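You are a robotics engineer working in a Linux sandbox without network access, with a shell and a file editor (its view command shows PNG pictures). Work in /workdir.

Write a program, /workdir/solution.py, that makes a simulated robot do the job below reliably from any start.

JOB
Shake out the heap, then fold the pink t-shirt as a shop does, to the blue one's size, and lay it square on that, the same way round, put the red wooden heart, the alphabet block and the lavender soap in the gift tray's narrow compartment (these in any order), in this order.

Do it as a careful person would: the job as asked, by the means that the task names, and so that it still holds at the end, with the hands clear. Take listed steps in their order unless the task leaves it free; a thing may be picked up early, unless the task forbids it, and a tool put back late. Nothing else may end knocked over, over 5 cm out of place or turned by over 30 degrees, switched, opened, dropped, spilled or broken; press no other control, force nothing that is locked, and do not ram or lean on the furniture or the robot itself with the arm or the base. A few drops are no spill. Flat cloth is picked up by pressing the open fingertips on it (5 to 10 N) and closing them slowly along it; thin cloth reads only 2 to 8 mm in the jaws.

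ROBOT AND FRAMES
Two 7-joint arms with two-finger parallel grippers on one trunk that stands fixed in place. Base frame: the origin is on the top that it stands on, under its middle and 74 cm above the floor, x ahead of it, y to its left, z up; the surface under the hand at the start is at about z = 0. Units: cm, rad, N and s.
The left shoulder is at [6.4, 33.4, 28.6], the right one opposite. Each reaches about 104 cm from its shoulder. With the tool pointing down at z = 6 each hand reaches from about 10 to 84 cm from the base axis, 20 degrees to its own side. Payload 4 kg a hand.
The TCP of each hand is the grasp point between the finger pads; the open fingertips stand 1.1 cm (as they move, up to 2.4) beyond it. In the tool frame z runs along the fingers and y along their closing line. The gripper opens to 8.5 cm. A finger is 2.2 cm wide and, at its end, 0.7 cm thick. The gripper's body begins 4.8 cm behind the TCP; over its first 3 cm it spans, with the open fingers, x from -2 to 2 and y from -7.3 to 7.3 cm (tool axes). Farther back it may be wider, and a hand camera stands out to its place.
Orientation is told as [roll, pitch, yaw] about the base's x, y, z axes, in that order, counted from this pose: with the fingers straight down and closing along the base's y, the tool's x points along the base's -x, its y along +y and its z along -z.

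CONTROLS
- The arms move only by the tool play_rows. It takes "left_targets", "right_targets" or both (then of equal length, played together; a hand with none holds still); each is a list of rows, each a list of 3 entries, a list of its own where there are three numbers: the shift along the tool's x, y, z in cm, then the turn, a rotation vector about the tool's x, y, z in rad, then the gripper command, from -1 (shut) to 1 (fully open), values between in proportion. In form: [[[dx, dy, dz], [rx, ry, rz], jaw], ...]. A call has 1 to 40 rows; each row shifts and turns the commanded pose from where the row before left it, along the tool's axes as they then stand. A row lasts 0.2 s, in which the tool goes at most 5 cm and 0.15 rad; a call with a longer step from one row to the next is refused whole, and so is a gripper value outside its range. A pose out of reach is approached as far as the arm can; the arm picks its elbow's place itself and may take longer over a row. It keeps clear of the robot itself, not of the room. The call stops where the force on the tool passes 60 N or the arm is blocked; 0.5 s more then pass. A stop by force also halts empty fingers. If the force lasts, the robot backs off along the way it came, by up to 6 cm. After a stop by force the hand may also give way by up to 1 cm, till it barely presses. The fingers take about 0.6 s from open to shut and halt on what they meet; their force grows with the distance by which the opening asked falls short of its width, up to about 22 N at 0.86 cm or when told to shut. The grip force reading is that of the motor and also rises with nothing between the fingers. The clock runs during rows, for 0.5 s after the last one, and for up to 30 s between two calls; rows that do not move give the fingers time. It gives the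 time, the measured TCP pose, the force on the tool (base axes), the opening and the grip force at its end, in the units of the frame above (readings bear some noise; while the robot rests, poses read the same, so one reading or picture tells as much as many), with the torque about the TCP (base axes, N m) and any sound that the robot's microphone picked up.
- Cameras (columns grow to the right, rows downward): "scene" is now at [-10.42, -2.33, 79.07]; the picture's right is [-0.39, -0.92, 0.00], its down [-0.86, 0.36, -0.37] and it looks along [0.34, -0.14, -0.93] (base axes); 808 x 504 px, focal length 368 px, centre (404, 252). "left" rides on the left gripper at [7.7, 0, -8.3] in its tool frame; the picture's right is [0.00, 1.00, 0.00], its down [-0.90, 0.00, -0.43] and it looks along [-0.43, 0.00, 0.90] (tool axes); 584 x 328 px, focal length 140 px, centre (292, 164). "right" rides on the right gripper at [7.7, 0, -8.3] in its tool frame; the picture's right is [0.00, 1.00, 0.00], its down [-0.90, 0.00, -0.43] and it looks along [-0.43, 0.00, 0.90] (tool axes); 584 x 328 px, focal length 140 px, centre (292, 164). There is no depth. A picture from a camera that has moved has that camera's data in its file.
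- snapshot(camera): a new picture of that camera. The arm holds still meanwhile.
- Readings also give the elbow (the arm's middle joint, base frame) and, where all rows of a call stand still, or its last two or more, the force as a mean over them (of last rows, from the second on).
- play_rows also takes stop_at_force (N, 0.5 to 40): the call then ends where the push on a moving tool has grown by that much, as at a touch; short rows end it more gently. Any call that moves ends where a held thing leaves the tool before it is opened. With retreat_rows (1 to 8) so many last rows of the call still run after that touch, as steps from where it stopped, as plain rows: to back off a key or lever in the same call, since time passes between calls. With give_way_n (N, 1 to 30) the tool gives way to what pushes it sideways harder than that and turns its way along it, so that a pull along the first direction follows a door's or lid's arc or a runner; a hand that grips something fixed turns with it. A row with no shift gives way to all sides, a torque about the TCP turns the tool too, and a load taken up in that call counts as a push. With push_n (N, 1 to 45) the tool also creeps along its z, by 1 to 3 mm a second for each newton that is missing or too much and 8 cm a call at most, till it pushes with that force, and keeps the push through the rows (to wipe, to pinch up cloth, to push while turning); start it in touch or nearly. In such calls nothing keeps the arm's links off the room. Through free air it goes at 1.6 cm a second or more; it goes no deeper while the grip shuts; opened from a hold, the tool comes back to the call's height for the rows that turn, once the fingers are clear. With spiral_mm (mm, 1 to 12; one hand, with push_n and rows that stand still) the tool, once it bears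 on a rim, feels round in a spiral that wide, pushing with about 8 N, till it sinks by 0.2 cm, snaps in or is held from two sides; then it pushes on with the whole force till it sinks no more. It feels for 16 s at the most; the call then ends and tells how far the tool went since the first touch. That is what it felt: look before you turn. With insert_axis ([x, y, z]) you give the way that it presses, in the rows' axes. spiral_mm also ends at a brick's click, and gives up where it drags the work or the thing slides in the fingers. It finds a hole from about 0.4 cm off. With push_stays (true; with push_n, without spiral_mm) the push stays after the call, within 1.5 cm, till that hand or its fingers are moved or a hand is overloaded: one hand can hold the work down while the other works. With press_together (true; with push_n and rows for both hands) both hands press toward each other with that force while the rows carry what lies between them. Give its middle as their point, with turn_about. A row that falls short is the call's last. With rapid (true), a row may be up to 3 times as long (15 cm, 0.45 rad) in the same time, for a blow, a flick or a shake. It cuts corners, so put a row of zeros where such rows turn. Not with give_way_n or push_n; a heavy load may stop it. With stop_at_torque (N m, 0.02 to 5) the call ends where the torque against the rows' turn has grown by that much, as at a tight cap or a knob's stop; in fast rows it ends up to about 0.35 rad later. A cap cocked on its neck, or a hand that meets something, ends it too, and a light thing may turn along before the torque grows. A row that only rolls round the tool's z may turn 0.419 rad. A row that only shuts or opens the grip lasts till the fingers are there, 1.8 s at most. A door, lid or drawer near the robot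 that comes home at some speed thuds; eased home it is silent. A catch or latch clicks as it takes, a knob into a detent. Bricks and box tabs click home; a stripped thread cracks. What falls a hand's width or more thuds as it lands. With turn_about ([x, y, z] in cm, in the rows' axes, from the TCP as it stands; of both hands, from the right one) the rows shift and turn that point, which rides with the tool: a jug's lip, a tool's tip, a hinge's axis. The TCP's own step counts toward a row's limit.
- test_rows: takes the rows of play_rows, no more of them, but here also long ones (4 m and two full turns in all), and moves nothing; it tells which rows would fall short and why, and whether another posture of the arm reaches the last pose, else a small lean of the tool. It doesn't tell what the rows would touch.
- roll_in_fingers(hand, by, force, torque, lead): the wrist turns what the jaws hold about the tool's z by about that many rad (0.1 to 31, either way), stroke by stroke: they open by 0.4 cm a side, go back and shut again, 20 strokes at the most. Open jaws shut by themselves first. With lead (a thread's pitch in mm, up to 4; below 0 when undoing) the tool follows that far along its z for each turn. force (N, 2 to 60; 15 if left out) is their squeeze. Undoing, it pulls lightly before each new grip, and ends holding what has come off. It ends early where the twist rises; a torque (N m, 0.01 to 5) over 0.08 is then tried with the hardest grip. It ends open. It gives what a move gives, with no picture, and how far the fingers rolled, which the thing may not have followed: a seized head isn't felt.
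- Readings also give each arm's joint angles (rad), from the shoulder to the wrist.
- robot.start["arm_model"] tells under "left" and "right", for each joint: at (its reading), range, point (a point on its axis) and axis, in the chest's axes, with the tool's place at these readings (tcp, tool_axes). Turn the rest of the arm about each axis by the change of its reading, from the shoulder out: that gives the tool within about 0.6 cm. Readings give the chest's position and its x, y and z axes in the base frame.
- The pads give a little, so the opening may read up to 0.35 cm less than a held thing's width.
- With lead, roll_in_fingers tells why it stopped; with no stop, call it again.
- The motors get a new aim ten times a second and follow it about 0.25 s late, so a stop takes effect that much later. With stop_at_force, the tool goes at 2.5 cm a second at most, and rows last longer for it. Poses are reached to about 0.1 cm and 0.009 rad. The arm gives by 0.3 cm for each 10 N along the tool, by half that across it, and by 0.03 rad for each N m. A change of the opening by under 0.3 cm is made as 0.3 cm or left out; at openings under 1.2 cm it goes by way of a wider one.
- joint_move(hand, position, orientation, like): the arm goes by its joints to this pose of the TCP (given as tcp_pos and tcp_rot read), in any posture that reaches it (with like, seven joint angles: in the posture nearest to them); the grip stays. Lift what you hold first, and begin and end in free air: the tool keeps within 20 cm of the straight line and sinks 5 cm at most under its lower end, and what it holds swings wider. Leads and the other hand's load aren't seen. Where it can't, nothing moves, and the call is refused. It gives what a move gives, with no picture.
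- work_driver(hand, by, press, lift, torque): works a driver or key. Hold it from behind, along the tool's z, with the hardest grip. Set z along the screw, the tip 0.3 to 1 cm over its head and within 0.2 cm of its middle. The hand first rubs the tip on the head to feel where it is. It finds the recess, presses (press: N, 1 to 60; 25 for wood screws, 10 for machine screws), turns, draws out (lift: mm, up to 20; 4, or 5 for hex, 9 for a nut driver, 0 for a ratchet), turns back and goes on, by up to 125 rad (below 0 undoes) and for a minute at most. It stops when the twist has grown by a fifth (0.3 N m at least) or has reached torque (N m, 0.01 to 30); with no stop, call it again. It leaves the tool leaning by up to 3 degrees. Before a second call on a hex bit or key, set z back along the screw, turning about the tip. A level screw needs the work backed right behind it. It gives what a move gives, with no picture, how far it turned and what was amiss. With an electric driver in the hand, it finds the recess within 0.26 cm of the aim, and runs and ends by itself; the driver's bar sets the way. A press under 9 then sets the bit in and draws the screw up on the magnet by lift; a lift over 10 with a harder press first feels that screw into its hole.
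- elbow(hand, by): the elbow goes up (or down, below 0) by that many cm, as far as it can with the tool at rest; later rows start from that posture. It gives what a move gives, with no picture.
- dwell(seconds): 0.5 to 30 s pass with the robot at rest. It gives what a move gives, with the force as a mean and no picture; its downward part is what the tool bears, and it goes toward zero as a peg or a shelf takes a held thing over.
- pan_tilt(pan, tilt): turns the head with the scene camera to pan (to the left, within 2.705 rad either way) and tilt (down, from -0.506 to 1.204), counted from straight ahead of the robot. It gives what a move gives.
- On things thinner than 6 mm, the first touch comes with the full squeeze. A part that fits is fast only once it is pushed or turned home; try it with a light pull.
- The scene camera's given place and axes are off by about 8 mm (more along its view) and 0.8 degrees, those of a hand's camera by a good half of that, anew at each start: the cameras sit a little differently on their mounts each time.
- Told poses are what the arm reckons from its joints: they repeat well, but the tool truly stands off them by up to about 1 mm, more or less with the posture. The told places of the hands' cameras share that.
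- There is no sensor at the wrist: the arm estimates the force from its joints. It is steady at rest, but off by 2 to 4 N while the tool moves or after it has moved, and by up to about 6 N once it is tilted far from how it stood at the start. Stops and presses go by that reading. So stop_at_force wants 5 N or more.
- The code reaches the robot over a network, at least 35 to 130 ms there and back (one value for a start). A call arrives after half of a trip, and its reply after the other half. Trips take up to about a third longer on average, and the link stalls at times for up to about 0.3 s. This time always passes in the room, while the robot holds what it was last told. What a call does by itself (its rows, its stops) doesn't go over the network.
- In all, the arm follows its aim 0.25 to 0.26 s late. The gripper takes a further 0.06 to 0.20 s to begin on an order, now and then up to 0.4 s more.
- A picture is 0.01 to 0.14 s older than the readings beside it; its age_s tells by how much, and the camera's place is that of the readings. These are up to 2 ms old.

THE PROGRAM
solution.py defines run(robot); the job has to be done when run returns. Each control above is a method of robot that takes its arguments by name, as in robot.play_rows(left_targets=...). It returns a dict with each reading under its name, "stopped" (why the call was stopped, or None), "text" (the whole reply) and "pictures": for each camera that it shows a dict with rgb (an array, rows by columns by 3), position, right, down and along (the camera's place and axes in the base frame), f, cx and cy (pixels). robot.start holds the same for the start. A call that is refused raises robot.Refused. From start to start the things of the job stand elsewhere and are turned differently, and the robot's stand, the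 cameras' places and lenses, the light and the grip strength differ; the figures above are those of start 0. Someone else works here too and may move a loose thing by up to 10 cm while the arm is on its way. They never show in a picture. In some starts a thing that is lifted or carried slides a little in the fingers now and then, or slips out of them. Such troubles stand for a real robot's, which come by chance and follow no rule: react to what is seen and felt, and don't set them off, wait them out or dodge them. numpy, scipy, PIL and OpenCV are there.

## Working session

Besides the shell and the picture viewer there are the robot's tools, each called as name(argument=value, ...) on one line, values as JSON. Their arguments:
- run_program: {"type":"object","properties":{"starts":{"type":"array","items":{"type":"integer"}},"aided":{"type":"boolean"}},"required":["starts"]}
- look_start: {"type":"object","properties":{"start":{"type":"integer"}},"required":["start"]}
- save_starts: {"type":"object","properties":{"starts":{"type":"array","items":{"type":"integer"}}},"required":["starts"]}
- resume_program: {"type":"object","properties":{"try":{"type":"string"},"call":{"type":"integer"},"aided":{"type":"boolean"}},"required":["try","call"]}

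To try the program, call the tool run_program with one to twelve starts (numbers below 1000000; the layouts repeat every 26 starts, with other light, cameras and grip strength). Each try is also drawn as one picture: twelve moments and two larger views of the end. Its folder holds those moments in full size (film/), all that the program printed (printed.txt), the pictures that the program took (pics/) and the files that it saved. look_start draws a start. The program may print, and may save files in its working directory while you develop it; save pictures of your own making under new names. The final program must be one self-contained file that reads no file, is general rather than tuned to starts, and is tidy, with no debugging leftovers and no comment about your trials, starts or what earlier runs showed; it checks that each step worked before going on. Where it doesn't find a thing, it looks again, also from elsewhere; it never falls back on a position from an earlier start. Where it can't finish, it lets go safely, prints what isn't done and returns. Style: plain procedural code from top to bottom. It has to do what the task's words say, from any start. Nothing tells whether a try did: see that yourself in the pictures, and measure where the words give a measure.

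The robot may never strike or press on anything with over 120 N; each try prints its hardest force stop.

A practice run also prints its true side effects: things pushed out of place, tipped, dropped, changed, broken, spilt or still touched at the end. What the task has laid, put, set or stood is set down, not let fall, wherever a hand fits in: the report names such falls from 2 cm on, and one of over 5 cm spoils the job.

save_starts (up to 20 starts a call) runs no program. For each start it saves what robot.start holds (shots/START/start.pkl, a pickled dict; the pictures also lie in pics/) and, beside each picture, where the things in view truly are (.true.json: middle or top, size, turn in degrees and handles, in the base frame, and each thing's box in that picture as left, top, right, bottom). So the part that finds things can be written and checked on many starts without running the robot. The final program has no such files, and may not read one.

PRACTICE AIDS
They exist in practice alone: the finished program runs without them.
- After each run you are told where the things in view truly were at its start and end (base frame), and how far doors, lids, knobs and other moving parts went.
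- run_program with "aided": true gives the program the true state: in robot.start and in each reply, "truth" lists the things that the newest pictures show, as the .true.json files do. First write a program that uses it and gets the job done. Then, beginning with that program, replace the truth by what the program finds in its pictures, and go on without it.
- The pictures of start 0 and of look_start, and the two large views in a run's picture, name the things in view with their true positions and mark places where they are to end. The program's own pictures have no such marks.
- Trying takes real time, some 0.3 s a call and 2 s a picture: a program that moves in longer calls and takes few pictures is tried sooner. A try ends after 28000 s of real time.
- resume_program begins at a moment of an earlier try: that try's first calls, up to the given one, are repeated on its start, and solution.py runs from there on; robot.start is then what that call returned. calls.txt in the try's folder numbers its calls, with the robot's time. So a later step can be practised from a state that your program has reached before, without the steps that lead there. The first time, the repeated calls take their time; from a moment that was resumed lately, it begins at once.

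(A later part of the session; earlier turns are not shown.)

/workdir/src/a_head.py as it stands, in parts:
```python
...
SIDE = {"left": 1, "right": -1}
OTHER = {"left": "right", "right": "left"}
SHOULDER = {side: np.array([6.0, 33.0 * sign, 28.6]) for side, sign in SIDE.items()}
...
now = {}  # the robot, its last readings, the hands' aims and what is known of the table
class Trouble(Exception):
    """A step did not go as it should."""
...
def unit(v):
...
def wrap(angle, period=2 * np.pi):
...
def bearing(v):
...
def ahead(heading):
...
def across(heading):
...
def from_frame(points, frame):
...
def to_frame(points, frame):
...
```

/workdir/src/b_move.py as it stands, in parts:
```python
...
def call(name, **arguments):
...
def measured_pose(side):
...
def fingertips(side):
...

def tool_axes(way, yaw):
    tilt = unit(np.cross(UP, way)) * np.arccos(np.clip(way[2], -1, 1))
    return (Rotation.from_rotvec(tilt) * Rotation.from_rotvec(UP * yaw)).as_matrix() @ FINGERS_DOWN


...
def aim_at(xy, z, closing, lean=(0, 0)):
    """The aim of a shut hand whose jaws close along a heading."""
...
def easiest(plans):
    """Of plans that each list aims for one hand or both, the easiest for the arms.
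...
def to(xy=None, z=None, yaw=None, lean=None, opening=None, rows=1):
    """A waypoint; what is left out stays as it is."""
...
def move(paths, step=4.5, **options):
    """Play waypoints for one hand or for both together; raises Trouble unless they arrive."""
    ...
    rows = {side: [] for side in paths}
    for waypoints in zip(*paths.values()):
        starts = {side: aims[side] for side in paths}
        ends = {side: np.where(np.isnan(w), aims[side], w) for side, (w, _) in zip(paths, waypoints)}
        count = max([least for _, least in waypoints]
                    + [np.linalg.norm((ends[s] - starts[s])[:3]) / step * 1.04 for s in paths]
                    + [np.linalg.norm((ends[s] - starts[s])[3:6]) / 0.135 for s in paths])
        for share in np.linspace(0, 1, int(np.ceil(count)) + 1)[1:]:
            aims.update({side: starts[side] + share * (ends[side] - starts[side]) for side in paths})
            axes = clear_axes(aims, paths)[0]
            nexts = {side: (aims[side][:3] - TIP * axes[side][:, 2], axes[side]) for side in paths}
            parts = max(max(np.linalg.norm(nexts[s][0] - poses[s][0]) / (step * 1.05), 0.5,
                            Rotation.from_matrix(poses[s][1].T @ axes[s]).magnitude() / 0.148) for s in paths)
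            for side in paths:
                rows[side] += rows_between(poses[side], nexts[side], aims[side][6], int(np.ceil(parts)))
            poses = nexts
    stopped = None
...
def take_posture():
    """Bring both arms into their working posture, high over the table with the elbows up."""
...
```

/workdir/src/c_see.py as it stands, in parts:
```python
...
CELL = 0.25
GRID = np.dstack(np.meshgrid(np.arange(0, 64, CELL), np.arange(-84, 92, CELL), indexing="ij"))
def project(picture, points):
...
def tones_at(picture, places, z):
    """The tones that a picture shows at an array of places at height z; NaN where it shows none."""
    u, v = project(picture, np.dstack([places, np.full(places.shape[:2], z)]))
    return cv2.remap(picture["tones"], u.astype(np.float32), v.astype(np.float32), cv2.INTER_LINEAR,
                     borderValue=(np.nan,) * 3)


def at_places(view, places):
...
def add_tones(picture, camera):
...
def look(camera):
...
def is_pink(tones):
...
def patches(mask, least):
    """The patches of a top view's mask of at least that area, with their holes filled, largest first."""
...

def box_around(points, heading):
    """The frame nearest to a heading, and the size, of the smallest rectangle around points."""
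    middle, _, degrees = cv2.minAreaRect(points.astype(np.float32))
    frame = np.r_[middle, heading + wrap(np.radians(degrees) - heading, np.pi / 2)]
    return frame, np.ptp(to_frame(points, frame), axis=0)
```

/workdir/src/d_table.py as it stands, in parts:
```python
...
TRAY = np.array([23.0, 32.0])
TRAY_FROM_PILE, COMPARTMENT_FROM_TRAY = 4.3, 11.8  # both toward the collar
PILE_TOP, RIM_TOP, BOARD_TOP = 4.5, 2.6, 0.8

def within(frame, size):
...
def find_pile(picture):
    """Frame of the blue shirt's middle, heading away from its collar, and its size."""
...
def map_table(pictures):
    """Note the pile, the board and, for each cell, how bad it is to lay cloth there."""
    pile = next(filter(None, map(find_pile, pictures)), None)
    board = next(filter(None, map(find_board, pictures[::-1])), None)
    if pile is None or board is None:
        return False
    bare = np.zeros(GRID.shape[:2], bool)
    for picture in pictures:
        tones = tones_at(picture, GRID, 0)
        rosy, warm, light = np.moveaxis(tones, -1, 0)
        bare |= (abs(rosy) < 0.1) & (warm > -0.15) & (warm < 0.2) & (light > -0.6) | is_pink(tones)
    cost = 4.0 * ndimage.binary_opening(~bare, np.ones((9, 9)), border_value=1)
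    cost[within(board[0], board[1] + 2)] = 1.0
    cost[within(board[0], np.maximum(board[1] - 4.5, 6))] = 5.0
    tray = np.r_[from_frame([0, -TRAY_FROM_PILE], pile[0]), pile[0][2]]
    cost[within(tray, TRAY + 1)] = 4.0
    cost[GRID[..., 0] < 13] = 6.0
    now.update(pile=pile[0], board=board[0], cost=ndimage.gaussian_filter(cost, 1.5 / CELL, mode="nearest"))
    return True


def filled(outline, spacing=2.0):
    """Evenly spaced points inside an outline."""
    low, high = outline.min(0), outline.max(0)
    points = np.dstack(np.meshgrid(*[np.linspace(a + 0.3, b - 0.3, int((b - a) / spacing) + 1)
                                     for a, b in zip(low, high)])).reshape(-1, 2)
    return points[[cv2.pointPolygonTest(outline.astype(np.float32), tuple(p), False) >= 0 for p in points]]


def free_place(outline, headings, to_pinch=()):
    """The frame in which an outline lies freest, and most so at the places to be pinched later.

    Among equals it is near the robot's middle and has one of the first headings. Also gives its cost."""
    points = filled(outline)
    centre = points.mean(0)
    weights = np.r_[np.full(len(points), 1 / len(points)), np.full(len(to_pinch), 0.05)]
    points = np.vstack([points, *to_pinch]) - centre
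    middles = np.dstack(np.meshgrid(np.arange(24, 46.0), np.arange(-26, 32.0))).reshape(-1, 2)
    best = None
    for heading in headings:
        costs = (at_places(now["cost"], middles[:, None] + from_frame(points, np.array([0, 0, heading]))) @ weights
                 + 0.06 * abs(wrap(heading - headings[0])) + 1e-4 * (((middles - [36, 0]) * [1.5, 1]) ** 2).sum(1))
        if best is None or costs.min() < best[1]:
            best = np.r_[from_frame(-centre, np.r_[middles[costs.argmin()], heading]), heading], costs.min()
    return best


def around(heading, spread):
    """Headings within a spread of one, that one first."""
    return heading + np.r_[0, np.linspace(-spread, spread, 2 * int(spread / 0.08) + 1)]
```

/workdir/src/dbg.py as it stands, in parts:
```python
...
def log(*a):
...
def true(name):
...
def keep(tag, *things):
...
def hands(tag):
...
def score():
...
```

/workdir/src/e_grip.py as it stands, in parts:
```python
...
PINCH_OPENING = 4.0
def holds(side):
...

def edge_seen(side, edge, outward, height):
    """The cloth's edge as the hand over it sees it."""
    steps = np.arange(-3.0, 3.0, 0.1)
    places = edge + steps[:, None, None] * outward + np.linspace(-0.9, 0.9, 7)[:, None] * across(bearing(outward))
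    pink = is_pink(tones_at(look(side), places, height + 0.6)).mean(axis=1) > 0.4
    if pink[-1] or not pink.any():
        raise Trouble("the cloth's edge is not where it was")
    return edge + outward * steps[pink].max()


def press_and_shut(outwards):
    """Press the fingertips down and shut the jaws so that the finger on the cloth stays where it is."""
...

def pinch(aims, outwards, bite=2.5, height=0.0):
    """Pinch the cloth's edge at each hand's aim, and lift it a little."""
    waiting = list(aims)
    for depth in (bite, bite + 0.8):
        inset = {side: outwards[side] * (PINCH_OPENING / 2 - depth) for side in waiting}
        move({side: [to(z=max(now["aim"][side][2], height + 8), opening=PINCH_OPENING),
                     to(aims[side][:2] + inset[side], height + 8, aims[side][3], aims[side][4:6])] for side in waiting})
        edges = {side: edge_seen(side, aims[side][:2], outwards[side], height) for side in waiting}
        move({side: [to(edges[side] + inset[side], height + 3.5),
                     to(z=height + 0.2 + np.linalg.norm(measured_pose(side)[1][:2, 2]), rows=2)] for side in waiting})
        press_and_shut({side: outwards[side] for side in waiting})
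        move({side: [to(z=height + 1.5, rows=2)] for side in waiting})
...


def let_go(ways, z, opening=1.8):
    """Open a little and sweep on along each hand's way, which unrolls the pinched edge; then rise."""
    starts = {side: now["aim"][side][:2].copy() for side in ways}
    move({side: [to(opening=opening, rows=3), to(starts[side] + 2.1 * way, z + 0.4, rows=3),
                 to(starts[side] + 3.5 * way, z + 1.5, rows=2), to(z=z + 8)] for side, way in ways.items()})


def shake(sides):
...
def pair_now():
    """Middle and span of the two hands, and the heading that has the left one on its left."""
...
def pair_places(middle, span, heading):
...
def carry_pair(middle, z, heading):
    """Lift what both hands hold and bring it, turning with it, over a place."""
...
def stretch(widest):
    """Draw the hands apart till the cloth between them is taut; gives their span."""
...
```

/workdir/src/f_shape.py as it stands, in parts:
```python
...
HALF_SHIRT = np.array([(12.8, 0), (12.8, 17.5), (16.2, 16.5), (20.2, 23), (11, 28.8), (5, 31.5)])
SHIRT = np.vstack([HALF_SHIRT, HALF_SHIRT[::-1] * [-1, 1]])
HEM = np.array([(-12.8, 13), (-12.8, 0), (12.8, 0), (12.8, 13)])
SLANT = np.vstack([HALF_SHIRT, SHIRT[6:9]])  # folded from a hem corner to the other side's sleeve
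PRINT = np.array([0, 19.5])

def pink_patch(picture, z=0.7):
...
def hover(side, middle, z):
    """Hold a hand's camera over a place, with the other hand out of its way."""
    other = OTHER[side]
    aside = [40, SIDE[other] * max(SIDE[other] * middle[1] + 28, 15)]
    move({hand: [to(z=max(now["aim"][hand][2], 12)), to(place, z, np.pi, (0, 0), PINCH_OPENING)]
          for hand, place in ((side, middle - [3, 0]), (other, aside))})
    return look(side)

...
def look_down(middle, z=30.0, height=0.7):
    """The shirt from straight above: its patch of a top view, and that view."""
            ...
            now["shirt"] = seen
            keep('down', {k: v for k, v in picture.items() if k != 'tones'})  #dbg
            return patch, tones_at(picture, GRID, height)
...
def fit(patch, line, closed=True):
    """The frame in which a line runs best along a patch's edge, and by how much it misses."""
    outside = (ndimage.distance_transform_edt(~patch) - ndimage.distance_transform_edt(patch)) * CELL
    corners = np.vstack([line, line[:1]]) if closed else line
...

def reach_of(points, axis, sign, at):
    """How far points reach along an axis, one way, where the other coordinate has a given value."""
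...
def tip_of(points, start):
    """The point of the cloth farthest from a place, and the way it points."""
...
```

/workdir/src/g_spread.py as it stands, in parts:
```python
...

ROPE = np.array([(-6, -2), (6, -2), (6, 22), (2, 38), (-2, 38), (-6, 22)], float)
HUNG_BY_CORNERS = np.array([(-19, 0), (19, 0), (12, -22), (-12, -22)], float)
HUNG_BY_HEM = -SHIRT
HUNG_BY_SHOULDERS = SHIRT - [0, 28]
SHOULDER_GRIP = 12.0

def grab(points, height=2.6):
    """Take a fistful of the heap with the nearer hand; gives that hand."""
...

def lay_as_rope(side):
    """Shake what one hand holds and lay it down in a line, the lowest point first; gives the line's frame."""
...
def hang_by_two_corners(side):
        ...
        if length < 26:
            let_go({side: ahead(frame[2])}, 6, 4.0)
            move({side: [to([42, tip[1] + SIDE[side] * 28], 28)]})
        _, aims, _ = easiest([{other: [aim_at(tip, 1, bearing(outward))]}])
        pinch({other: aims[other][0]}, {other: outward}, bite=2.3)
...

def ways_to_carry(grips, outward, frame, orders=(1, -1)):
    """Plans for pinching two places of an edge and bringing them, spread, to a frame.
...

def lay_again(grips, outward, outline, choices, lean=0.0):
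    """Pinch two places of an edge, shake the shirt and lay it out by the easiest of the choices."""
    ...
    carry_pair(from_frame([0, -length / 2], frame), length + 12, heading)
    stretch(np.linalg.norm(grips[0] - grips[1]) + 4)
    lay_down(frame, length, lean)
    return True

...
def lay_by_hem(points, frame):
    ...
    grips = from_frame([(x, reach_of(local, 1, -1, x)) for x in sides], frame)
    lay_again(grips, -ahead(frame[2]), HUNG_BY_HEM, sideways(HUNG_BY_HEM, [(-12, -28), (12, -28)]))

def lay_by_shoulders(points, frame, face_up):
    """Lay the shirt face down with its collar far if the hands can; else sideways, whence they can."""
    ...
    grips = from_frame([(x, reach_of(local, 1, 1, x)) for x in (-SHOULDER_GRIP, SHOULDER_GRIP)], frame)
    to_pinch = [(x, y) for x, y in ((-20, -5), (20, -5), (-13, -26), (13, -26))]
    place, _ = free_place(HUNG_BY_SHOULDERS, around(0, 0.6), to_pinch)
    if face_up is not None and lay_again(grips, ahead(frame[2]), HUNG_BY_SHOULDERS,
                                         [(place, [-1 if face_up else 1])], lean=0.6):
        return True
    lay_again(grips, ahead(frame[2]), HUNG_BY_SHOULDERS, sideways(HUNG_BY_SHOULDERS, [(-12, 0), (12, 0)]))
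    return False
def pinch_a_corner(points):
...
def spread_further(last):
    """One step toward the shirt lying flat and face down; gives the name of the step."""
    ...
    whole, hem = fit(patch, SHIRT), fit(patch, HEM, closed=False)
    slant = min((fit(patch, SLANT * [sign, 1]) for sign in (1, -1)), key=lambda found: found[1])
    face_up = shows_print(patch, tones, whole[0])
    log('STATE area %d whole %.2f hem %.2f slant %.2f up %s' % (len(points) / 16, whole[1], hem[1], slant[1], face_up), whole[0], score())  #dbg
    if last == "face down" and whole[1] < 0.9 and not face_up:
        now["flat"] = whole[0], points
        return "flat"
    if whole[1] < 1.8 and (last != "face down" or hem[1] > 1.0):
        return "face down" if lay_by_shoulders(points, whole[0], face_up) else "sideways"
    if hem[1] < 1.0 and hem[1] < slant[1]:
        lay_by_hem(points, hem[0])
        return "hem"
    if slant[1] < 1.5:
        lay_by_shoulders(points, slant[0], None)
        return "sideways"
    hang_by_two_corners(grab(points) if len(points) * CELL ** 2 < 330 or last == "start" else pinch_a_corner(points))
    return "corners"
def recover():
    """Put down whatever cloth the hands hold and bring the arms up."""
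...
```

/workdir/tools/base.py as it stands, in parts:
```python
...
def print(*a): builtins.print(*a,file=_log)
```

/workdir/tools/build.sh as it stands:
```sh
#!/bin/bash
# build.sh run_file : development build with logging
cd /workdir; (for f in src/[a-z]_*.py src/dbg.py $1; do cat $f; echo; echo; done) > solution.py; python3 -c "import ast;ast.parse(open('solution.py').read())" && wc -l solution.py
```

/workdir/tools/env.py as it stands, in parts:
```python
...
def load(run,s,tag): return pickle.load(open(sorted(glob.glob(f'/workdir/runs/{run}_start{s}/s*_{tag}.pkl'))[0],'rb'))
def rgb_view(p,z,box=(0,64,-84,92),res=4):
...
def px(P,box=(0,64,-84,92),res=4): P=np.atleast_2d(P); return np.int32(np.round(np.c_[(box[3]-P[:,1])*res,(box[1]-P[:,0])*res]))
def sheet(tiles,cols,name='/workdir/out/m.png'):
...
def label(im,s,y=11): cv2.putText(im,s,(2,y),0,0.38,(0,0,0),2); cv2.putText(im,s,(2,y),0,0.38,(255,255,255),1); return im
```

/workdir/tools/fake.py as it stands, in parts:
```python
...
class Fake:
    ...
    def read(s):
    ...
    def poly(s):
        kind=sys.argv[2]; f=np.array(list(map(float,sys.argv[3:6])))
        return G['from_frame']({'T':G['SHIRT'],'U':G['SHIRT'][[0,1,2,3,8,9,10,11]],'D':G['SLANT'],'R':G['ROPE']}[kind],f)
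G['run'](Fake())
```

```bash
cd /workdir; python3 - <<'E'
def sub(f,*pairs):
    s=open(f).read()
    for a,b in zip(pairs[::2],pairs[1::2]):
        assert a in s,(f,a); s=s.replace(a,b)
    open(f,'w').write(s)
sub('src/b_move.py','''def tool_axes(way, yaw):''','''def kept_in_reach(side, aim):
    """An aim moved forward as far as needed: high up, the wrist cannot come near the shoulder."""
    nearest, sideways = np.interp(aim[2], [32, 44], [0, 32]), aim[1] - SHOULDER[side][1]
    return np.r_[max(aim[0], SHOULDER[side][0] + np.sqrt(max(nearest ** 2 - sideways ** 2, 0))), aim[1:]]


def tool_axes(way, yaw):''',
'''            aims.update({side: starts[side] + share * (ends[side] - starts[side]) for side in paths})''',
'''            aims.update({s: kept_in_reach(s, starts[s] + share * (ends[s] - starts[s])) for s in paths})''')
sub('src/c_see.py','''    u, v = project(picture, np.dstack([places, np.full(places.shape[:2], z)]))''','''    u, v = project(picture, np.dstack([places, np.broadcast_to(z, places.shape[:2])]))''')
s=open('src/d_table.py').read()
a=s.index('    cost = 4.0 * ndimage'); b=s.index('def filled')
s=s[:a]+'''    on_board = within(board[0], board[1])
    on_tray = within(np.r_[from_frame([0, -TRAY_FROM_PILE], pile[0]), pile[0][2]], TRAY)
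    room = ndimage.distance_transform_edt(~(on_board | on_tray)) * CELL
    cost = 10.0 * (ndimage.binary_opening(~bare, np.ones((9, 9)), border_value=1) & (room > 3))
    cost[on_board], cost[on_tray], cost[GRID[..., 0] > FAR_LIMIT] = 1.0, 2.5, 10.0
    cost[within(board[0], np.maximum(board[1] - 4.5, 6))] = 5.0
    cost[GRID[..., 0] < NEAR_LIMIT] = 3.0
    now.update(pile=pile[0], board=board[0], room=room, middle=np.array([36.0, 0.0]),
               cost=ndimage.gaussian_filter(cost, 1.5 / CELL, mode="nearest"))
    return True


'''+s[b:]
a=s.index('def free_place'); b=s.index('def around')
s=s[:a]+'''def free_place(outline, headings, to_pinch=()):
    """The frame in which an outline lies freest, with room for a finger at the places to be pinched.

    Among equals it is near the middle of the work and near the first heading. Also gives its cost."""
    points = filled(outline)
    centre = points.mean(0)
    middles = np.dstack(np.meshgrid(np.arange(24, 46.0), np.arange(-26, 32.0))).reshape(-1, 2)
    best = None
    for heading in headings:
        cloth, fingers = (middles[:, None] + from_frame(np.reshape(part, (-1, 2)) - centre, np.array([0, 0, heading]))
                          for part in (points, to_pinch))
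        costs = (at_places(now["cost"], cloth).mean(1) + 0.03 * np.maximum(4 - at_places(now["room"], fingers), 0).sum(1)
                 + 0.06 * abs(wrap(heading - headings[0])) + 2e-4 * ((middles - now["middle"]) ** 2).sum(1))
        if best is None or costs.min() < best[1]:
            best = np.r_[from_frame(-centre, np.r_[middles[costs.argmin()], heading]), heading], costs.min()
    return best


'''+s[b:]
s=s.replace('''PILE_TOP, RIM_TOP''','''NEAR_LIMIT, FAR_LIMIT = 15.0, 56.0                # of where both hands can work on cloth
PILE_TOP, RIM_TOP''')
open('src/d_table.py','w').write(s)

s=open('src/e_grip.py').read()
a=s.index('def pinch('); b=s.index('def let_go')
s=s[:a]+'''def pinch_middle(edge, outward, bite):
    """Where the open jaws go to pinch an edge: farther in where a finger would come down on a thing."""
    for depth in np.arange(bite, bite + 7, 0.25):
        middle = edge + outward * (PINCH_OPENING / 2 - depth)
        if at_places(now["room"], middle + np.outer([-1, 1], outward) * (PINCH_OPENING / 2 + 0.3)).min() > 1.8:
            return middle
    raise Trouble("there is no room for a pinch")


def pinch(aims, outwards, bite=2.5):
    """Pinch the cloth's edge at each hand's aim, and lift it a little."""
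    waiting = list(aims)
    for depth in (bite, bite + 0.8):
        move({side: [to(z=max(now["aim"][side][2], 8), opening=PINCH_OPENING),
                     to(pinch_middle(aims[side][:2], outwards[side], depth), 8, aims[side][3], aims[side][4:6])]
              for side in waiting})
        edges = {side: edge_seen(side, aims[side][:2], outwards[side]) for side in waiting}
        move({side: [to(pinch_middle(edges[side], outwards[side], depth), 4.5),
                     to(z=0.2 + np.linalg.norm(measured_pose(side)[1][:2, 2]), rows=2)] for side in waiting})
        press_and_shut({side: outwards[side] for side in waiting})
        move({side: [to(z=1.5, rows=2)] for side in waiting})
        waiting = [side for side in waiting if not holds(side)]
        hands('pinched')  #dbg
        if not waiting:
            return
    let_go({side: -outwards[side] for side in aims})
    raise Trouble("a pinch took no cloth")


def lowest_safe(place, way):
    """How low the fingertips may go when they arrive at a place along a way and sweep on."""
    return 0.8 if at_places(now["room"], place + np.outer(np.arange(-5, 6), way)).min() > 2.2 else 6.0


'''+s[b:]
open('src/e_grip.py','w').write(s)
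sub('src/e_grip.py','def edge_seen(side, edge, outward, height):','def edge_seen(side, edge, outward):','places, height + 0.6','places, 0.6',
'''def let_go(ways, z, opening=1.8):''','''def let_go(ways, opening=1.8):''',
'''    starts = {side: now["aim"][side][:2].copy() for side in ways}
    move({side: [to(opening=opening, rows=3), to(starts[side] + 2.1 * way, z + 0.4, rows=3),
                 to(starts[side] + 3.5 * way, z + 1.5, rows=2), to(z=z + 8)] for side, way in ways.items()})
''','''    paths = {}
    for side, way in ways.items():
        place, z = now["aim"][side][:2], now["aim"][side][2]
        paths[side] = [to(opening=opening, rows=3), to(place + 2.1 * way, z + 0.3, rows=3),
                       to(place + 3.5 * way, z + 1.4, rows=2), to(z=z + 8)]
    move(paths)
''')

s=open('src/g_spread.py').read()
a=s.index('def lay_as_rope'); b=s.index('def ways_to_carry')
s=s[:a]+'''def step_aside(side, *places, z=30.0):
    """Take an empty hand up and out of the way of places."""
    y = SIDE[side] * max([15] + [SIDE[side] * place[1] + 27 for place in places])
    move({side: [to(z=max(now["aim"][side][2], 14)), to([40, y], z, np.pi, (0, 0), PINCH_OPENING)]})


def hanging_length(side):
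    """How far the cloth hangs down from a hand, as the other hand sees it."""
    picture, tip = look(OTHER[side]), fingertips(side)
    level, drop = np.meshgrid(np.arange(-16, 16, CELL), np.arange(0, 43, CELL))
    places = tip[:2] + level[..., None] * across(bearing(tip - picture["position"]))
    found = patches(is_pink(tones_at(picture, places, tip[2] - drop)), 30)
    if not found:
        raise Trouble("no cloth hangs from the hand")
    return np.clip(drop[found[0]].max() - 1, 12, 40)


def lay_as_rope(side):
    """Shake what one hand holds and lay it down in a line, the lowest point first; gives the line's frame."""
    step_aside(OTHER[side], now["middle"], now["aim"][side] - [0, -6 * SIDE[side], 0, 0, 0, 0, 0], z=38)
    move({side: [to(z=30, lean=(0, 0)), to(z=43), to(now["middle"], 45, np.pi)]})
    shake([side])
    length = hanging_length(side)
    outline = np.array([(-7, -2), (7, -2), (7, length - 6), (3, length + 2), (-3, length + 2), (-7, length - 6)])
    frame, _ = free_place(outline, around(SIDE[side] * 0.8, 0.8), [(-4, 0), (4, 0), (-4, 4), (4, 4)])
    move({side: [to(frame[:2], length + 2), to(from_frame([0, length - 1], frame), 6)]})
    if not holds(side):
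        raise Trouble("the cloth slipped from the hand")
    now["shirt"] = from_frame([0, length / 2], frame)
    log('rope', side, frame, 'hang', length)  #dbg
    return frame


def look_beside(side, place):
    """The cloth around a place, seen by a free hand while the other still holds it."""
    held = now["aim"][OTHER[side]][:2]
    over = np.maximum(place - [3, 0], [20, -99])
    over[1] = SIDE[side] * max(SIDE[side] * over[1], SIDE[side] * held[1] + 16)
    move({side: [to(z=max(now["aim"][side][2], 14)), to(over, 30, np.pi, (0, 0), PINCH_OPENING)]})
    picture = look(side)
    keep('rope', {k: v for k, v in picture.items() if k != 'tones'}, side)  #dbg
    patch = pink_patch(picture)
    if patch is None:
        raise Trouble("the laid cloth is not in sight")
    return patch


def pinch_tip(side, tip, outward):
    _, aims, _ = easiest([{side: [aim_at(tip, 1, bearing(outward))]}])
    pinch({side: aims[side][0]}, {side: outward}, bite=2.3)


def spread_between_hands():
    """Lift two held corners over a free place and draw them apart; gives that place and their span."""
    place, _ = min((free_place(HUNG_BY_CORNERS, around(way, 0.7), [(-13, -24), (0, -24), (13, -24)])
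                    for way in (np.pi, 0)), key=lambda found: found[1])
    carry_pair(from_frame([0, -11], place), 38, wrap(place[2], np.pi))
    return place, stretch(42)


def hang_by_two_corners(side):
    """Pass the shirt from hand to hand, each taking its lowest point, till two far corners are held.

    Gives the hand that took hold last and the place for laying the shirt."""
    for _ in range(5):
        frame, other = lay_as_rope(side), OTHER[side]
        held = now["aim"][side][:2].copy()
        tip, outward = tip_of(GRID[look_beside(other, now["shirt"])], held + 10 * ahead(frame[2]))
        both = np.linalg.norm(tip - held) > 26
        if not both:
            let_go({side: ahead(frame[2])}, PINCH_OPENING)
            step_aside(side, tip)
        pinch_tip(other, tip, outward)
        if both:
            place, span = spread_between_hands()
            if span > 33:
                return other, place
            move({side: [to(opening=PINCH_OPENING, rows=4), to(z=43)]})
        side = other
    raise Trouble("no two far corners of the shirt came to hand")


def lay_by_corners(side):
    """From one hold, work toward two neighbouring corners, and lay the shirt out by them."""
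    side, place = hang_by_two_corners(side)
    other, way = OTHER[side], ahead(place[2])
    lay_down(place, 23)
    let_go({other: way})
    patch = look_beside(other, now["shirt"])
    log('CORNERS hem %.2f' % fit(patch, HEM, closed=False)[1], score())  #dbg
    if fit(patch, HEM, closed=False)[1] < 0.8:
        return let_go({side: way})
    pinch_tip(other, *tip_of(GRID[patch], from_frame([0, 100], place)))
    place, _ = spread_between_hands()
    lay_down(place, 25)
    let_go({hand: ahead(place[2]) for hand in SIDE})


def lay_down(frame, length):
    """Shake what both hands hold and lay it out, so that the held edge ends in the middle of a frame."""
    shake(SIDE)
    way = ahead(frame[2])
    move({side: [to(place - way * back * (length + 3), max(0.8 + up * length, lowest_safe(place, way)))
                 for back, up in ((1, 1.03), (0.72, 0.82), (0.48, 0.53), (0.22, 0.2), (0, 0))]
          for side, place in pair_places(frame[:2], *pair_now()[1:]).items()})
    now["shirt"] = from_frame([0, -length / 2], frame)


'''+s[b:]
s=s.replace('ROPE = np.array([(-6, -2), (6, -2), (6, 22), (2, 38), (-2, 38), (-6, 22)], float)\n','')
open('src/g_spread.py','w').write(s)
sub('src/g_spread.py','[(-19, 0), (19, 0), (12, -22), (-12, -22)]','[(-19, 3), (19, 3), (13, -23), (-13, -23)]',
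'SHOULDER_GRIP = 12.0','SHOULDER_GRIP = 11.0\nFOLD_PINCHES = [(-22, -5), (22, -5), (-14.5, -26), (14.5, -26)]',
'def lay_again(grips, outward, outline, choices, lean=0.0):','def lay_again(grips, outward, outline, choices):',
'''    stretch(np.linalg.norm(grips[0] - grips[1]) + 4)
    lay_down(frame, length, lean)
''','''    stretch(np.linalg.norm(grips[0] - grips[1]) + 12)
    lay_down(frame, length)
    let_go({side: ahead(frame[2]) for side in SIDE})
''',
'sideways(HUNG_BY_HEM, [(-12, -28), (12, -28)])','sideways(HUNG_BY_HEM, [(-11, -30), (11, -30)])',
'''    to_pinch = [(x, y) for x, y in ((-20, -5), (20, -5), (-13, -26), (13, -26))]
    place, _ = free_place(HUNG_BY_SHOULDERS, around(0, 0.6), to_pinch)
''','',
'''[(place, [-1 if face_up else 1])], lean=0.6):''','''[(now["place"], [-1 if face_up else 1])]):''',
'sideways(HUNG_BY_SHOULDERS, [(-12, 0), (12, 0)])','sideways(HUNG_BY_SHOULDERS, [(-11, 3), (11, 3)])',
'''    other = OTHER[side]
    move({other: [to([40, SIDE[other] * max(SIDE[other] * tip[1] + 28, 15)], 30)]})
    _, aims, _ = easiest([{side: [aim_at(tip, 1, bearing(outward))]}])
    pinch({side: aims[side][0]}, {side: outward}, bite=2.3)
''','''    step_aside(OTHER[side], tip)
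    pinch_tip(side, tip, outward)
''',
'''    if last == "face down" and whole[1] < 0.9 and not face_up:''','''    log('rough', roughness(patch, tones, whole[0]))  #dbg
    if last == "face down" and whole[1] < 1.1 and not face_up:''',
'''    if whole[1] < 1.8 and (last''','''    if whole[1] < 2.1 and len(points) * CELL ** 2 > 740 and (last''',
'''    if hem[1] < 1.0 and hem[1] < slant[1]:''','''    if hem[1] < 1.0:''',
'''    if slant[1] < 1.5:
        lay_by_shoulders(points, slant[0], None)
        return "sideways"
    hang_by_two_corners(grab(points) if len(points) * CELL ** 2 < 330 or last == "start" else pinch_a_corner(points))''',
'''    lay_by_corners(grab(points) if len(points) * CELL ** 2 < 300 else pinch_a_corner(points))''',
'''    slant = min((fit(patch, SLANT * [sign, 1]) for sign in (1, -1)), key=lambda found: found[1])\n''','',
"""hem %.2f slant %.2f up %s' % (len(points) / 16, whole[1], hem[1], slant[1], face_up)""","""hem %.2f up %s' % (len(points) / 16, whole[1], hem[1], face_up)""",
'''            let_go({side: ahead(frame[2])}, 6, 4.0)
            now["shirt"] = from_frame([0, 24], frame)
''','''            let_go({side: ahead(frame[2])}, PINCH_OPENING)
''','if face_up is not None and lay_again','if lay_again')
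sub('src/f_shape.py','''SLANT = np.vstack([HALF_SHIRT, SHIRT[6:9]])  # folded from a hem corner to the other side's sleeve\n''','',
'''def reach_of''','''def roughness(patch, tones, frame):
    """How strongly creases show in the middle of the shirt's back."""
    light = np.nan_to_num(tones[..., 2])
    creases = abs(ndimage.gaussian_filter(light, 0.3 / CELL) - ndimage.gaussian_filter(light, 1.0 / CELL))
    middle = within(np.r_[from_frame([0, 14.5], frame), frame[2]], [19, 22]) & ndimage.binary_erosion(patch, iterations=8)
    return 100 * np.percentile(creases[middle], 97) if middle.any() else 99.0


def reach_of''',"""keep('down', {k: v for k, v in picture.items() if k != 'tones'})""","""keep('down', {k: v for k, v in picture.items() if k != 'tones'}, 'left' if middle[1] > 0 else 'right')""")
E
cat > src/h_fold.py <<'E'
# ---------------------------------------------------------------- folding and stacking

FOLD_LINE = 7.0     # of the sides, from the shirt's middle line
FOLDED_LENGTH = 17.5
LEAN_APART = 0.2    # of two hands that work close together


def pinch_pair(grips, outward, ends, turn=0.0, bite=2.5, apart=0.0):
    """Pinch two places of an edge, with the hands that can best take them on to their ends."""
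    plans = []
    for order in ((0, 1), (1, 0)):
        if abs(wrap(bearing(grips[order[0]] - grips[order[1]]) - np.pi / 2)) < 2.3:
            plans.append({side: [aim_at(places[k], z, bearing(outward) + angle, apart * unit(places[k] - places[1 - k]))
                                 for places, z, angle in ((grips, 1, 0), (ends, 6, turn))]
                          for side, k in zip(SIDE, order)})
    _, aims, effort = easiest(plans)
    log('pair', effort, aims['left'][0], aims['right'][0])  #dbg
    pinch({side: aims[side][0] for side in SIDE}, {side: outward for side in SIDE}, bite)


def turn_over(line, outward, z):
    """Carry the pinched edge in an arc over a fold line through a place, lay it down and let go."""
    paths = {}
    for side in SIDE:
        start = now["aim"][side][:2]
        radius = (start - line) @ outward
        paths[side] = [to(start - outward * radius * (1 - np.cos(angle)), z + 0.7 * radius * np.sin(angle), rows=2)
                       for angle in np.linspace(0, np.pi, 9)[2:]]
    move(paths)
    hands('turned')  #dbg
    let_go({side: -outward for side in SIDE})


def fold_side(points, frame, sign):
    """Fold a side of the shirt, with its sleeve, onto its back."""
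    local, outward = to_frame(points, frame), sign * across(frame[2])
    levels = reach_of(local, 1, -1, sign * 10) + 1.8, local[(sign * local[:, 0]).argmax(), 1] - 0.3
    edge = np.array([(reach_of(local, 0, sign, y), y) for y in levels])
    pinch_pair(from_frame(edge, frame), outward, from_frame(edge * [-1, 1] + [sign * 2 * FOLD_LINE, 0], frame))
    turn_over(from_frame([sign * FOLD_LINE, 0], frame), outward, 1.2)


def near_corners(points, frame, inset=2.3):
    """The places to pinch at the end of a strip that is opposite its collar."""
    local = to_frame(points, frame)
    middle = local[:, 1].min() + 3
    sides = [reach_of(local, 0, sign, middle) - sign * inset for sign in (-1, 1)]
    return np.array([(x, reach_of(local, 1, -1, x)) for x in sides])


def fold_hem(points, frame):
    """Fold the strip's hem up toward its collar."""
    line = to_frame(points, frame)[:, 1].max() - FOLDED_LENGTH + 0.3
    edge = near_corners(points, frame)
    pinch_pair(from_frame(edge, frame), -ahead(frame[2]), from_frame(edge * [1, -1] + [0, 2 * line], frame),
               apart=LEAN_APART)
    turn_over(from_frame([0, line], frame), -ahead(frame[2]), 2.2)


def stack(points, frame, pile):
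    """Lift the folded shirt by its fold and turn it over onto the pile, the collar touching first."""
    edge, length = near_corners(points, frame), np.ptp(to_frame(points, frame)[:, 1])
    turn = wrap(pile[2] - frame[2] - np.pi, 2 * np.pi) + np.pi
    turn = wrap(pile[2] - frame[2])
    pinch_pair(from_frame(edge, frame), -ahead(frame[2]), from_frame(edge * [1, 0], pile), turn, 3.0, LEAN_APART)
    held = {side: to_frame(now["aim"][side][:2], frame) for side in SIDE}
    yaws = {side: now["aim"][side][3] + turn for side in SIDE}
    hang = length / 2 - np.mean([place[1] for place in held.values()])
    move({side: [to(from_frame(held[side] + [0, along * hang], frame), up * hang, rows=2)
                 for along, up in ((0.07, 0.27), (0.27, 0.6), (0.6, 1.0), (0.8, 1.6))] for side in SIDE})
    hands('packet up')  #dbg
    paths = {}
    for side in SIDE:
        lean = LEAN_APART * np.sign(held[side][0]) * across(pile[2])
        paths[side] = [to(from_frame([held[side][0], hang * along - length / 2], pile), PILE_TOP + 1.2 + hang * up,
                          yaws[side], lean, rows=3)
                       for along, up in ((-0.07, 1.3), (-0.07, 0.95), (0.25, 0.75), (0.55, 0.48), (0.8, 0.2), (1, 0))]
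    move({side: path[:1] for side, path in paths.items()}, step=3)
    call('snapshot', camera='scene')  #dbg
    move({side: path[1:] for side, path in paths.items()})
    hands('packet laid')  #dbg
    let_go({side: ahead(pile[2]) for side in SIDE}, 2.4)
    now["shirt"] = pile[:2]


def fold_and_stack(frame, points):
    for sign in (1, -1):
        fold_side(points, frame, sign)
        points = GRID[look_down(now["shirt"])[0]]
        log('SIDE', to_frame(points, frame).min(0), to_frame(points, frame).max(0), score())  #dbg
    frame, size = box_around(points, frame[2])
    log('STRIP', frame, size, len(points) / 16 / size.prod())  #dbg
    fold_hem(points, frame)
    points = GRID[look_down(from_frame([0, 6], frame), 20, 1.5)[0]]
    frame, size = box_around(points, frame[2])
    log('PACKET', frame, size, len(points) / 16 / size.prod(), score())  #dbg
    pile, _ = find_pile(hover("left", now["pile"][:2], 26))
    stack(points, frame, pile)
    points = GRID[look_down(pile[:2], 24, PILE_TOP + 1.5)[0]]
    frame, size = box_around(points, pile[2])
    log('STACKED', to_frame(frame[:2], pile), frame[2] - pile[2], size, len(points) / 16 / size.prod(), true('pink'))  #dbg
E
cat > tools/r1.py <<'E'
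def run(robot):
    now.update(robot=robot, reading=robot.start, aim={}, tint={}); t0=time.time()
    take_posture()
    pictures=[look(side) for side in SIDE]
    log('map', map_table(pictures), now.get('pile'), now.get('board'))
    now['place']=free_place(HUNG_BY_SHOULDERS, around(0, 0.6), FOLD_PINCHES)[0]; now['middle']=from_frame([0,-12],now['place']); log('place',now['place'])
    now['shirt']=max([GRID[p] for p in (pink_patch(q,3.0) for q in pictures) if p is not None],key=len).mean(0)
    last='start'
    for k in range(9):
        try:
            last=spread_further(last); log('DID',last)
            if last=='flat':
                fold_and_stack(*now['flat']); break
        except Trouble as e:
            log('TROUBLE',e); hands('at'); recover()
            if last=='flat': break
            last='trouble'
        if now['reading']['clock']>300: break
    print(last,k,'clock',round(now['reading']['clock']),'wall',round(time.time()-t0))
E
tools/build.sh tools/r1.py
sed -i "s/'D':G\['SLANT'\],'R':G\['ROPE'\]/'R':np.array([(-6,-2),(6,-2),(6,22),(2,38),(-2,38),(-6,22)])/" tools/fake.py
python3 tools/fake.py 4 R 20 0 0.5 | cut -c1-170 | head -14;  python3 tools/fake.py 4 T 20 0 0 | cut -c1-170| head -32
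cat > tools/t2.py <<'E'
exec(open('/workdir/tools/env.py').read())
tiles=[]
for s in (0,2,4,6,8,10,13,14,15,16,17,21):
    pics,truth,_=load('015',s,'survey'); now['tint']={}
    L,R=add_tones(pics[0],'left'),add_tones(pics[1],'right'); map_table([L,R])
    im=np.where((GRID[::-1,::-1,1:]>0),rgb_view(L,0),rgb_view(R,0)); im=(im*(1-0.06*now['cost'][::-1,::-1,None])).astype(np.uint8)
    f,c=free_place(HUNG_BY_SHOULDERS, around(0, 0.6), FOLD_PINCHES); now['middle']=from_frame([0,-12],f)
    cv2.polylines(im,[px(from_frame(HUNG_BY_SHOULDERS,f))],True,(0,255,255),1)
    for g,_ in sideways(HUNG_BY_HEM, [(-11, -30), (11, -30)]): cv2.polylines(im,[px(from_frame(HUNG_BY_HEM,g))],True,(255,255,0),1)
    g,_=min((free_place(HUNG_BY_CORNERS, around(way, 0.7), [(-13, -24), (0, -24), (13, -24)]) for way in (np.pi, 0)), key=lambda found: found[1]); cv2.polylines(im,[px(from_frame(HUNG_BY_CORNERS,g))],True,(0,0,255),1)
    tiles.append(label(im[:,130:-200].copy(),'%d %.2f'%(s,c)))
sheet(tiles,4)
E
python3 tools/t2.py
```

```text
1022 solution.py
[5 1] map True [43.1 36.9 -0.2] [ 32.2 -25.8  -0.3]
[5 1] place [49.3 -1.   0. ]
[11 6] STATE area 428 whole 6.71 hem 1.49 up False [20.1 18.  -0.8] 
[11 6] rough 0.49
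[17 13] pinched l:[51.4 17.2  1.5] F[0. 0. 0.] o0.4 g10 r:[ 40. -15.  30.] F[0. 0. 0.] o4.0 g10
[22 24] rope left [22.  -9.4  0.8] hang 40.0
[29 33] pinched l:[49.2 18.6  6. ] F[0. 0. 0.] o0.4 g10 r:[21.8 -3.5  1.5] F[0. 0. 0.] o0.4 g10
[38 42] span 42.02 0.0
[43 52] CORNERS hem 1.50 
[48 59] pinched l:[18.   3.7  1.5] F[0. 0. 0.] o0.4 g10 r:[ 47.2 -17.6   0.8] F[0. 0. 0.] o0.4 g10
[57 69] span 42.93 0.0
[60 76] DID corners
[62 81] STATE area 423 whole 6.76 hem 1.47 up False [20.8 18.8 -0.8] 
[62 81] rough 0.49
[5 1] map True [43.1 36.9 -0.2] [ 32.2 -25.8  -0.3]
[5 1] place [49.3 -1.   0. ]
[11 8] STATE area 902 whole 0.30 hem 0.26 up False [20.   0.1  0. ] 
[11 8] rough 0.0
[11 8] lay_again [49.3 -1.   0. ] heading 0.0 strain 0.36 of 1
[17 15] pinched l:[46.5 11.1  1.5] F[0. 0. 0.] o0.4 g10 r:[ 46.5 -10.9   1.5] F[0. 0. 0.] o0.4 g10
[31 27] span 34.8 0.0
[34 35] DID face down
[36 38] STATE area 898 whole 0.30 hem 0.25 up False [19.9  0.1  0. ] 
[36 38] rough 0.0
[36 38] DID flat
[36 38] pair 0.07 [ 21.8 -12.8   1.    3.1   0.    0.    0. ] [ 42.2 -19.8   1.    3.1   0.    0.    0. ]
[42 45] pinched l:[ 21.8 -10.3   1.5] F[0. 0. 0.] o0.4 g10 r:[ 42.2 -17.4   1.5] F[0. 0. 0.] o0.4 g10
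[43 48] turned l:[21.8 -3.5  1.2] F[0. 0. 0.] o0.4 g10 r:[42.2  3.6  1.2] F[0. 0. 0.] o0.4 g10
[46 53] SIDE [-19.9   0.3] [19.9 31.6] 
[46 53] pair 0.07 [42.2 20.   1.   3.1  0.   0.   0. ] [22.1 13.   1.   3.1  0.   0.   0. ]
[52 60] pinched l:[42.2 17.5  1.5] F[0. 0. 0.] o0.4 g10 r:[22.1 10.4  1.5] F[0. 0. 0.] o0.4 g10
[53 64] turned l:[42.2 -3.2  1.2] F[0. 0. 0.] o0.4 g10 r:[22.1  3.9  1.2] F[0. 0. 0.] o0.4 g10
[56 69] SIDE [-19.9   0.1] [19.9 31.6] 
[56 69] STRIP [35.8  0.1  0. ] [39.8 31.5] 0.72
[56 69] pair 0.29 [20.  10.7  1.   1.6  0.   0.2  0. ] [ 20.  -10.4   1.    4.7   0.   -0.2   0. ]
[62 76] pinched l:[22.5 10.7  1.5] F[0. 0. 0.] o0.4 g10 r:[ 22.4 -10.4   1.5] F[0. 0. 0.] o0.4 g10
[63 79] turned l:[46.1 10.7  2.2] F[0. 0. 0.] o0.4 g10 r:[ 46.2 -10.4   2.2] F[0. 0. 0.] o0.4 g10
[66 85] PACKET [36.   0.1  0. ] [38.8 30.5] 0.72 
(768, 1496, 3)Traceback (most recent call last):
  File "/workdir/tools/fake.py", line 35, in <module>
    G['run'](Fake())
    ~~~~~~~~^^^^^^^^
  File "<string>", line 1015, in run
  File "<string>", line 970, in fold_and_stack
TypeError: cannot unpack non-iterable NoneType object
```

View /workdir/out/m.png

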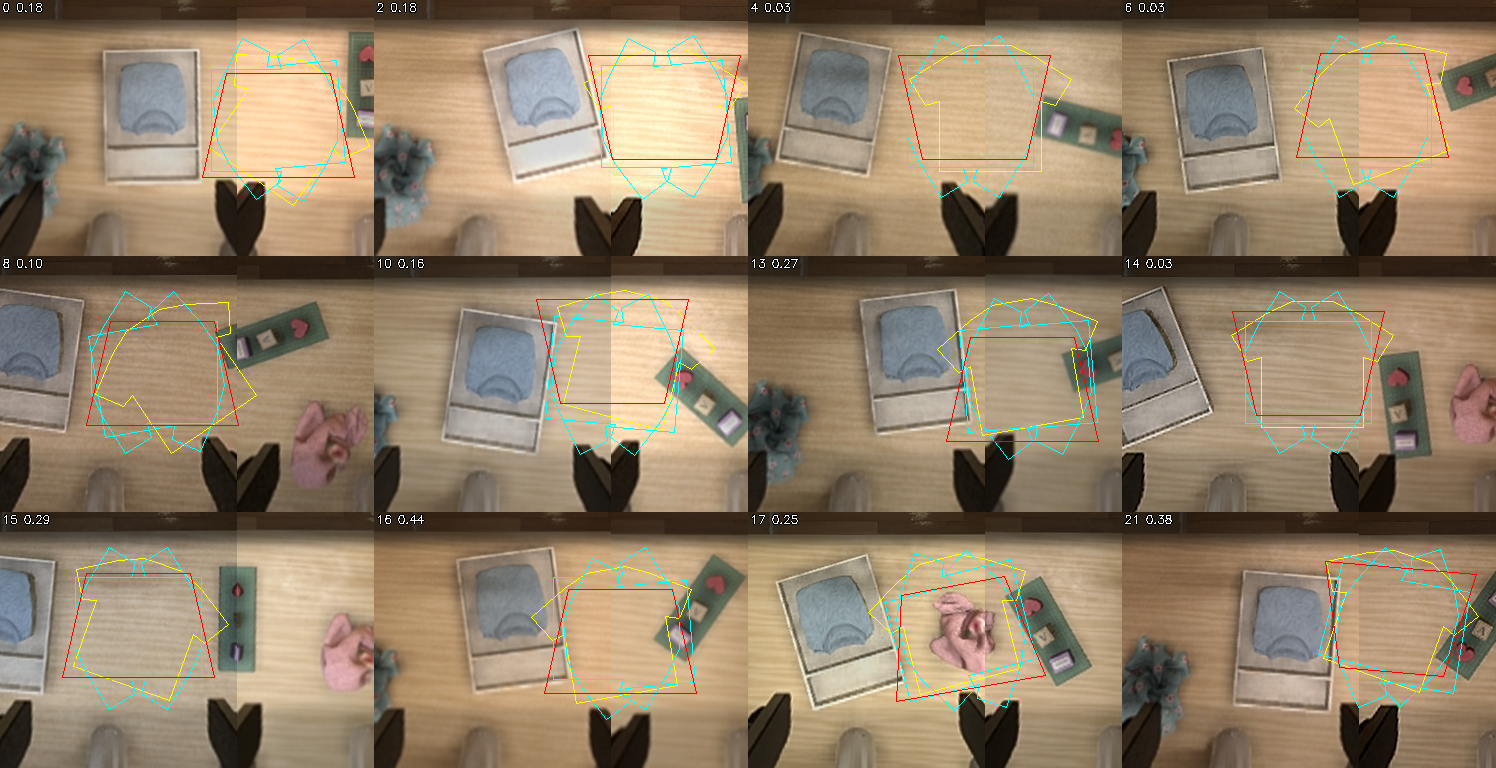

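```bash
cd /workdir; cat > tools/sub.py <<'E'
def sub(f,*pairs):
    f='/workdir/'+f; s=open(f).read()
    for a,b in zip(pairs[::2],pairs[1::2]):
        assert a in s,(f,a); s=s.replace(a,b)
    open(f,'w').write(s)
def between(f,a,b,new):
    f='/workdir/'+f; s=open(f).read(); i=s.index(a); j=s.index(b,i) if b else len(s); open(f,'w').write(s[:i]+new+s[j:])
E
python3 - <<'E'
exec(open('/workdir/tools/sub.py').read())
sub('src/c_see.py','def box_around','''def distance_from(mask):
    """For each cell its distance from a mask, below zero inside it."""
    return (ndimage.distance_transform_edt(~mask) - ndimage.distance_transform_edt(mask)) * CELL


def box_around''')
sub('src/d_table.py','ndimage.distance_transform_edt(~(on_board | on_tray)) * CELL','distance_from(on_board | on_tray)',
'''        costs = (at_places(now["cost"], cloth).mean(1) + 0.03 * np.maximum(4 - at_places(now["room"], fingers), 0).sum(1)
''','''        cramp = np.maximum(4 - at_places(now["room"], fingers), 0)
        costs = (at_places(now["cost"], cloth).mean(1) + 0.008 * (cramp ** 2).sum(1)
''')
sub('src/f_shape.py','(ndimage.distance_transform_edt(~patch) - ndimage.distance_transform_edt(patch)) * CELL','distance_from(patch)')
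E
cat > tools/t2.py <<'E'
exec(open('/workdir/tools/env.py').read())
tiles=[]
for s in (0,2,10,13,15,16,17,21):
    pics,truth,_=load('015',s,'survey'); now['tint']={}
    L,R=add_tones(pics[0],'left'),add_tones(pics[1],'right'); map_table([L,R])
    im=np.where((GRID[::-1,::-1,1:]>0),rgb_view(L,0),rgb_view(R,0)); im=(im*(1-0.06*now['cost'][::-1,::-1,None])).astype(np.uint8)
    f,c=free_place(HUNG_BY_SHOULDERS, around(0, 0.8), FOLD_PINCHES); now['middle']=from_frame([0,-12],f)
    cv2.polylines(im,[px(from_frame(HUNG_BY_SHOULDERS,f))],True,(0,255,255),1); print(s,f,at_places(now['room'],from_frame(FOLD_PINCHES,f)))
    tiles.append(label(im[:,130:-200].copy(),'%d %.2f'%(s,c)))
sheet(tiles,4)
E
python3 tools/t2.py
```

```text
0 [ 42.57 -20.82  -0.8 ] [13.04  7.02  2.75 22.3 ]
2 [ 49.26 -16.98  -0.08] [2.14 2.76 3.88 2.93]
10 [50.94 -5.92 -0.24] [3.   5.41 3.4  6.9 ]
13 [38.57 -2.18  0.8 ] [ 4.51  9.89 21.59  2.69]
15 [41.57 14.18 -0.8 ] [13.52  2.5   3.5  21.01]
16 [38.57  3.82  0.8 ] [ 4.    6.95 21.67  3.26]
17 [51.3  3.   0. ] [2.46 3.75 4.07 3.47]
21 [ 46.91 -18.68  -0.48] [5.83 1.9  1.75 8.67]
(512, 1496, 3)
```

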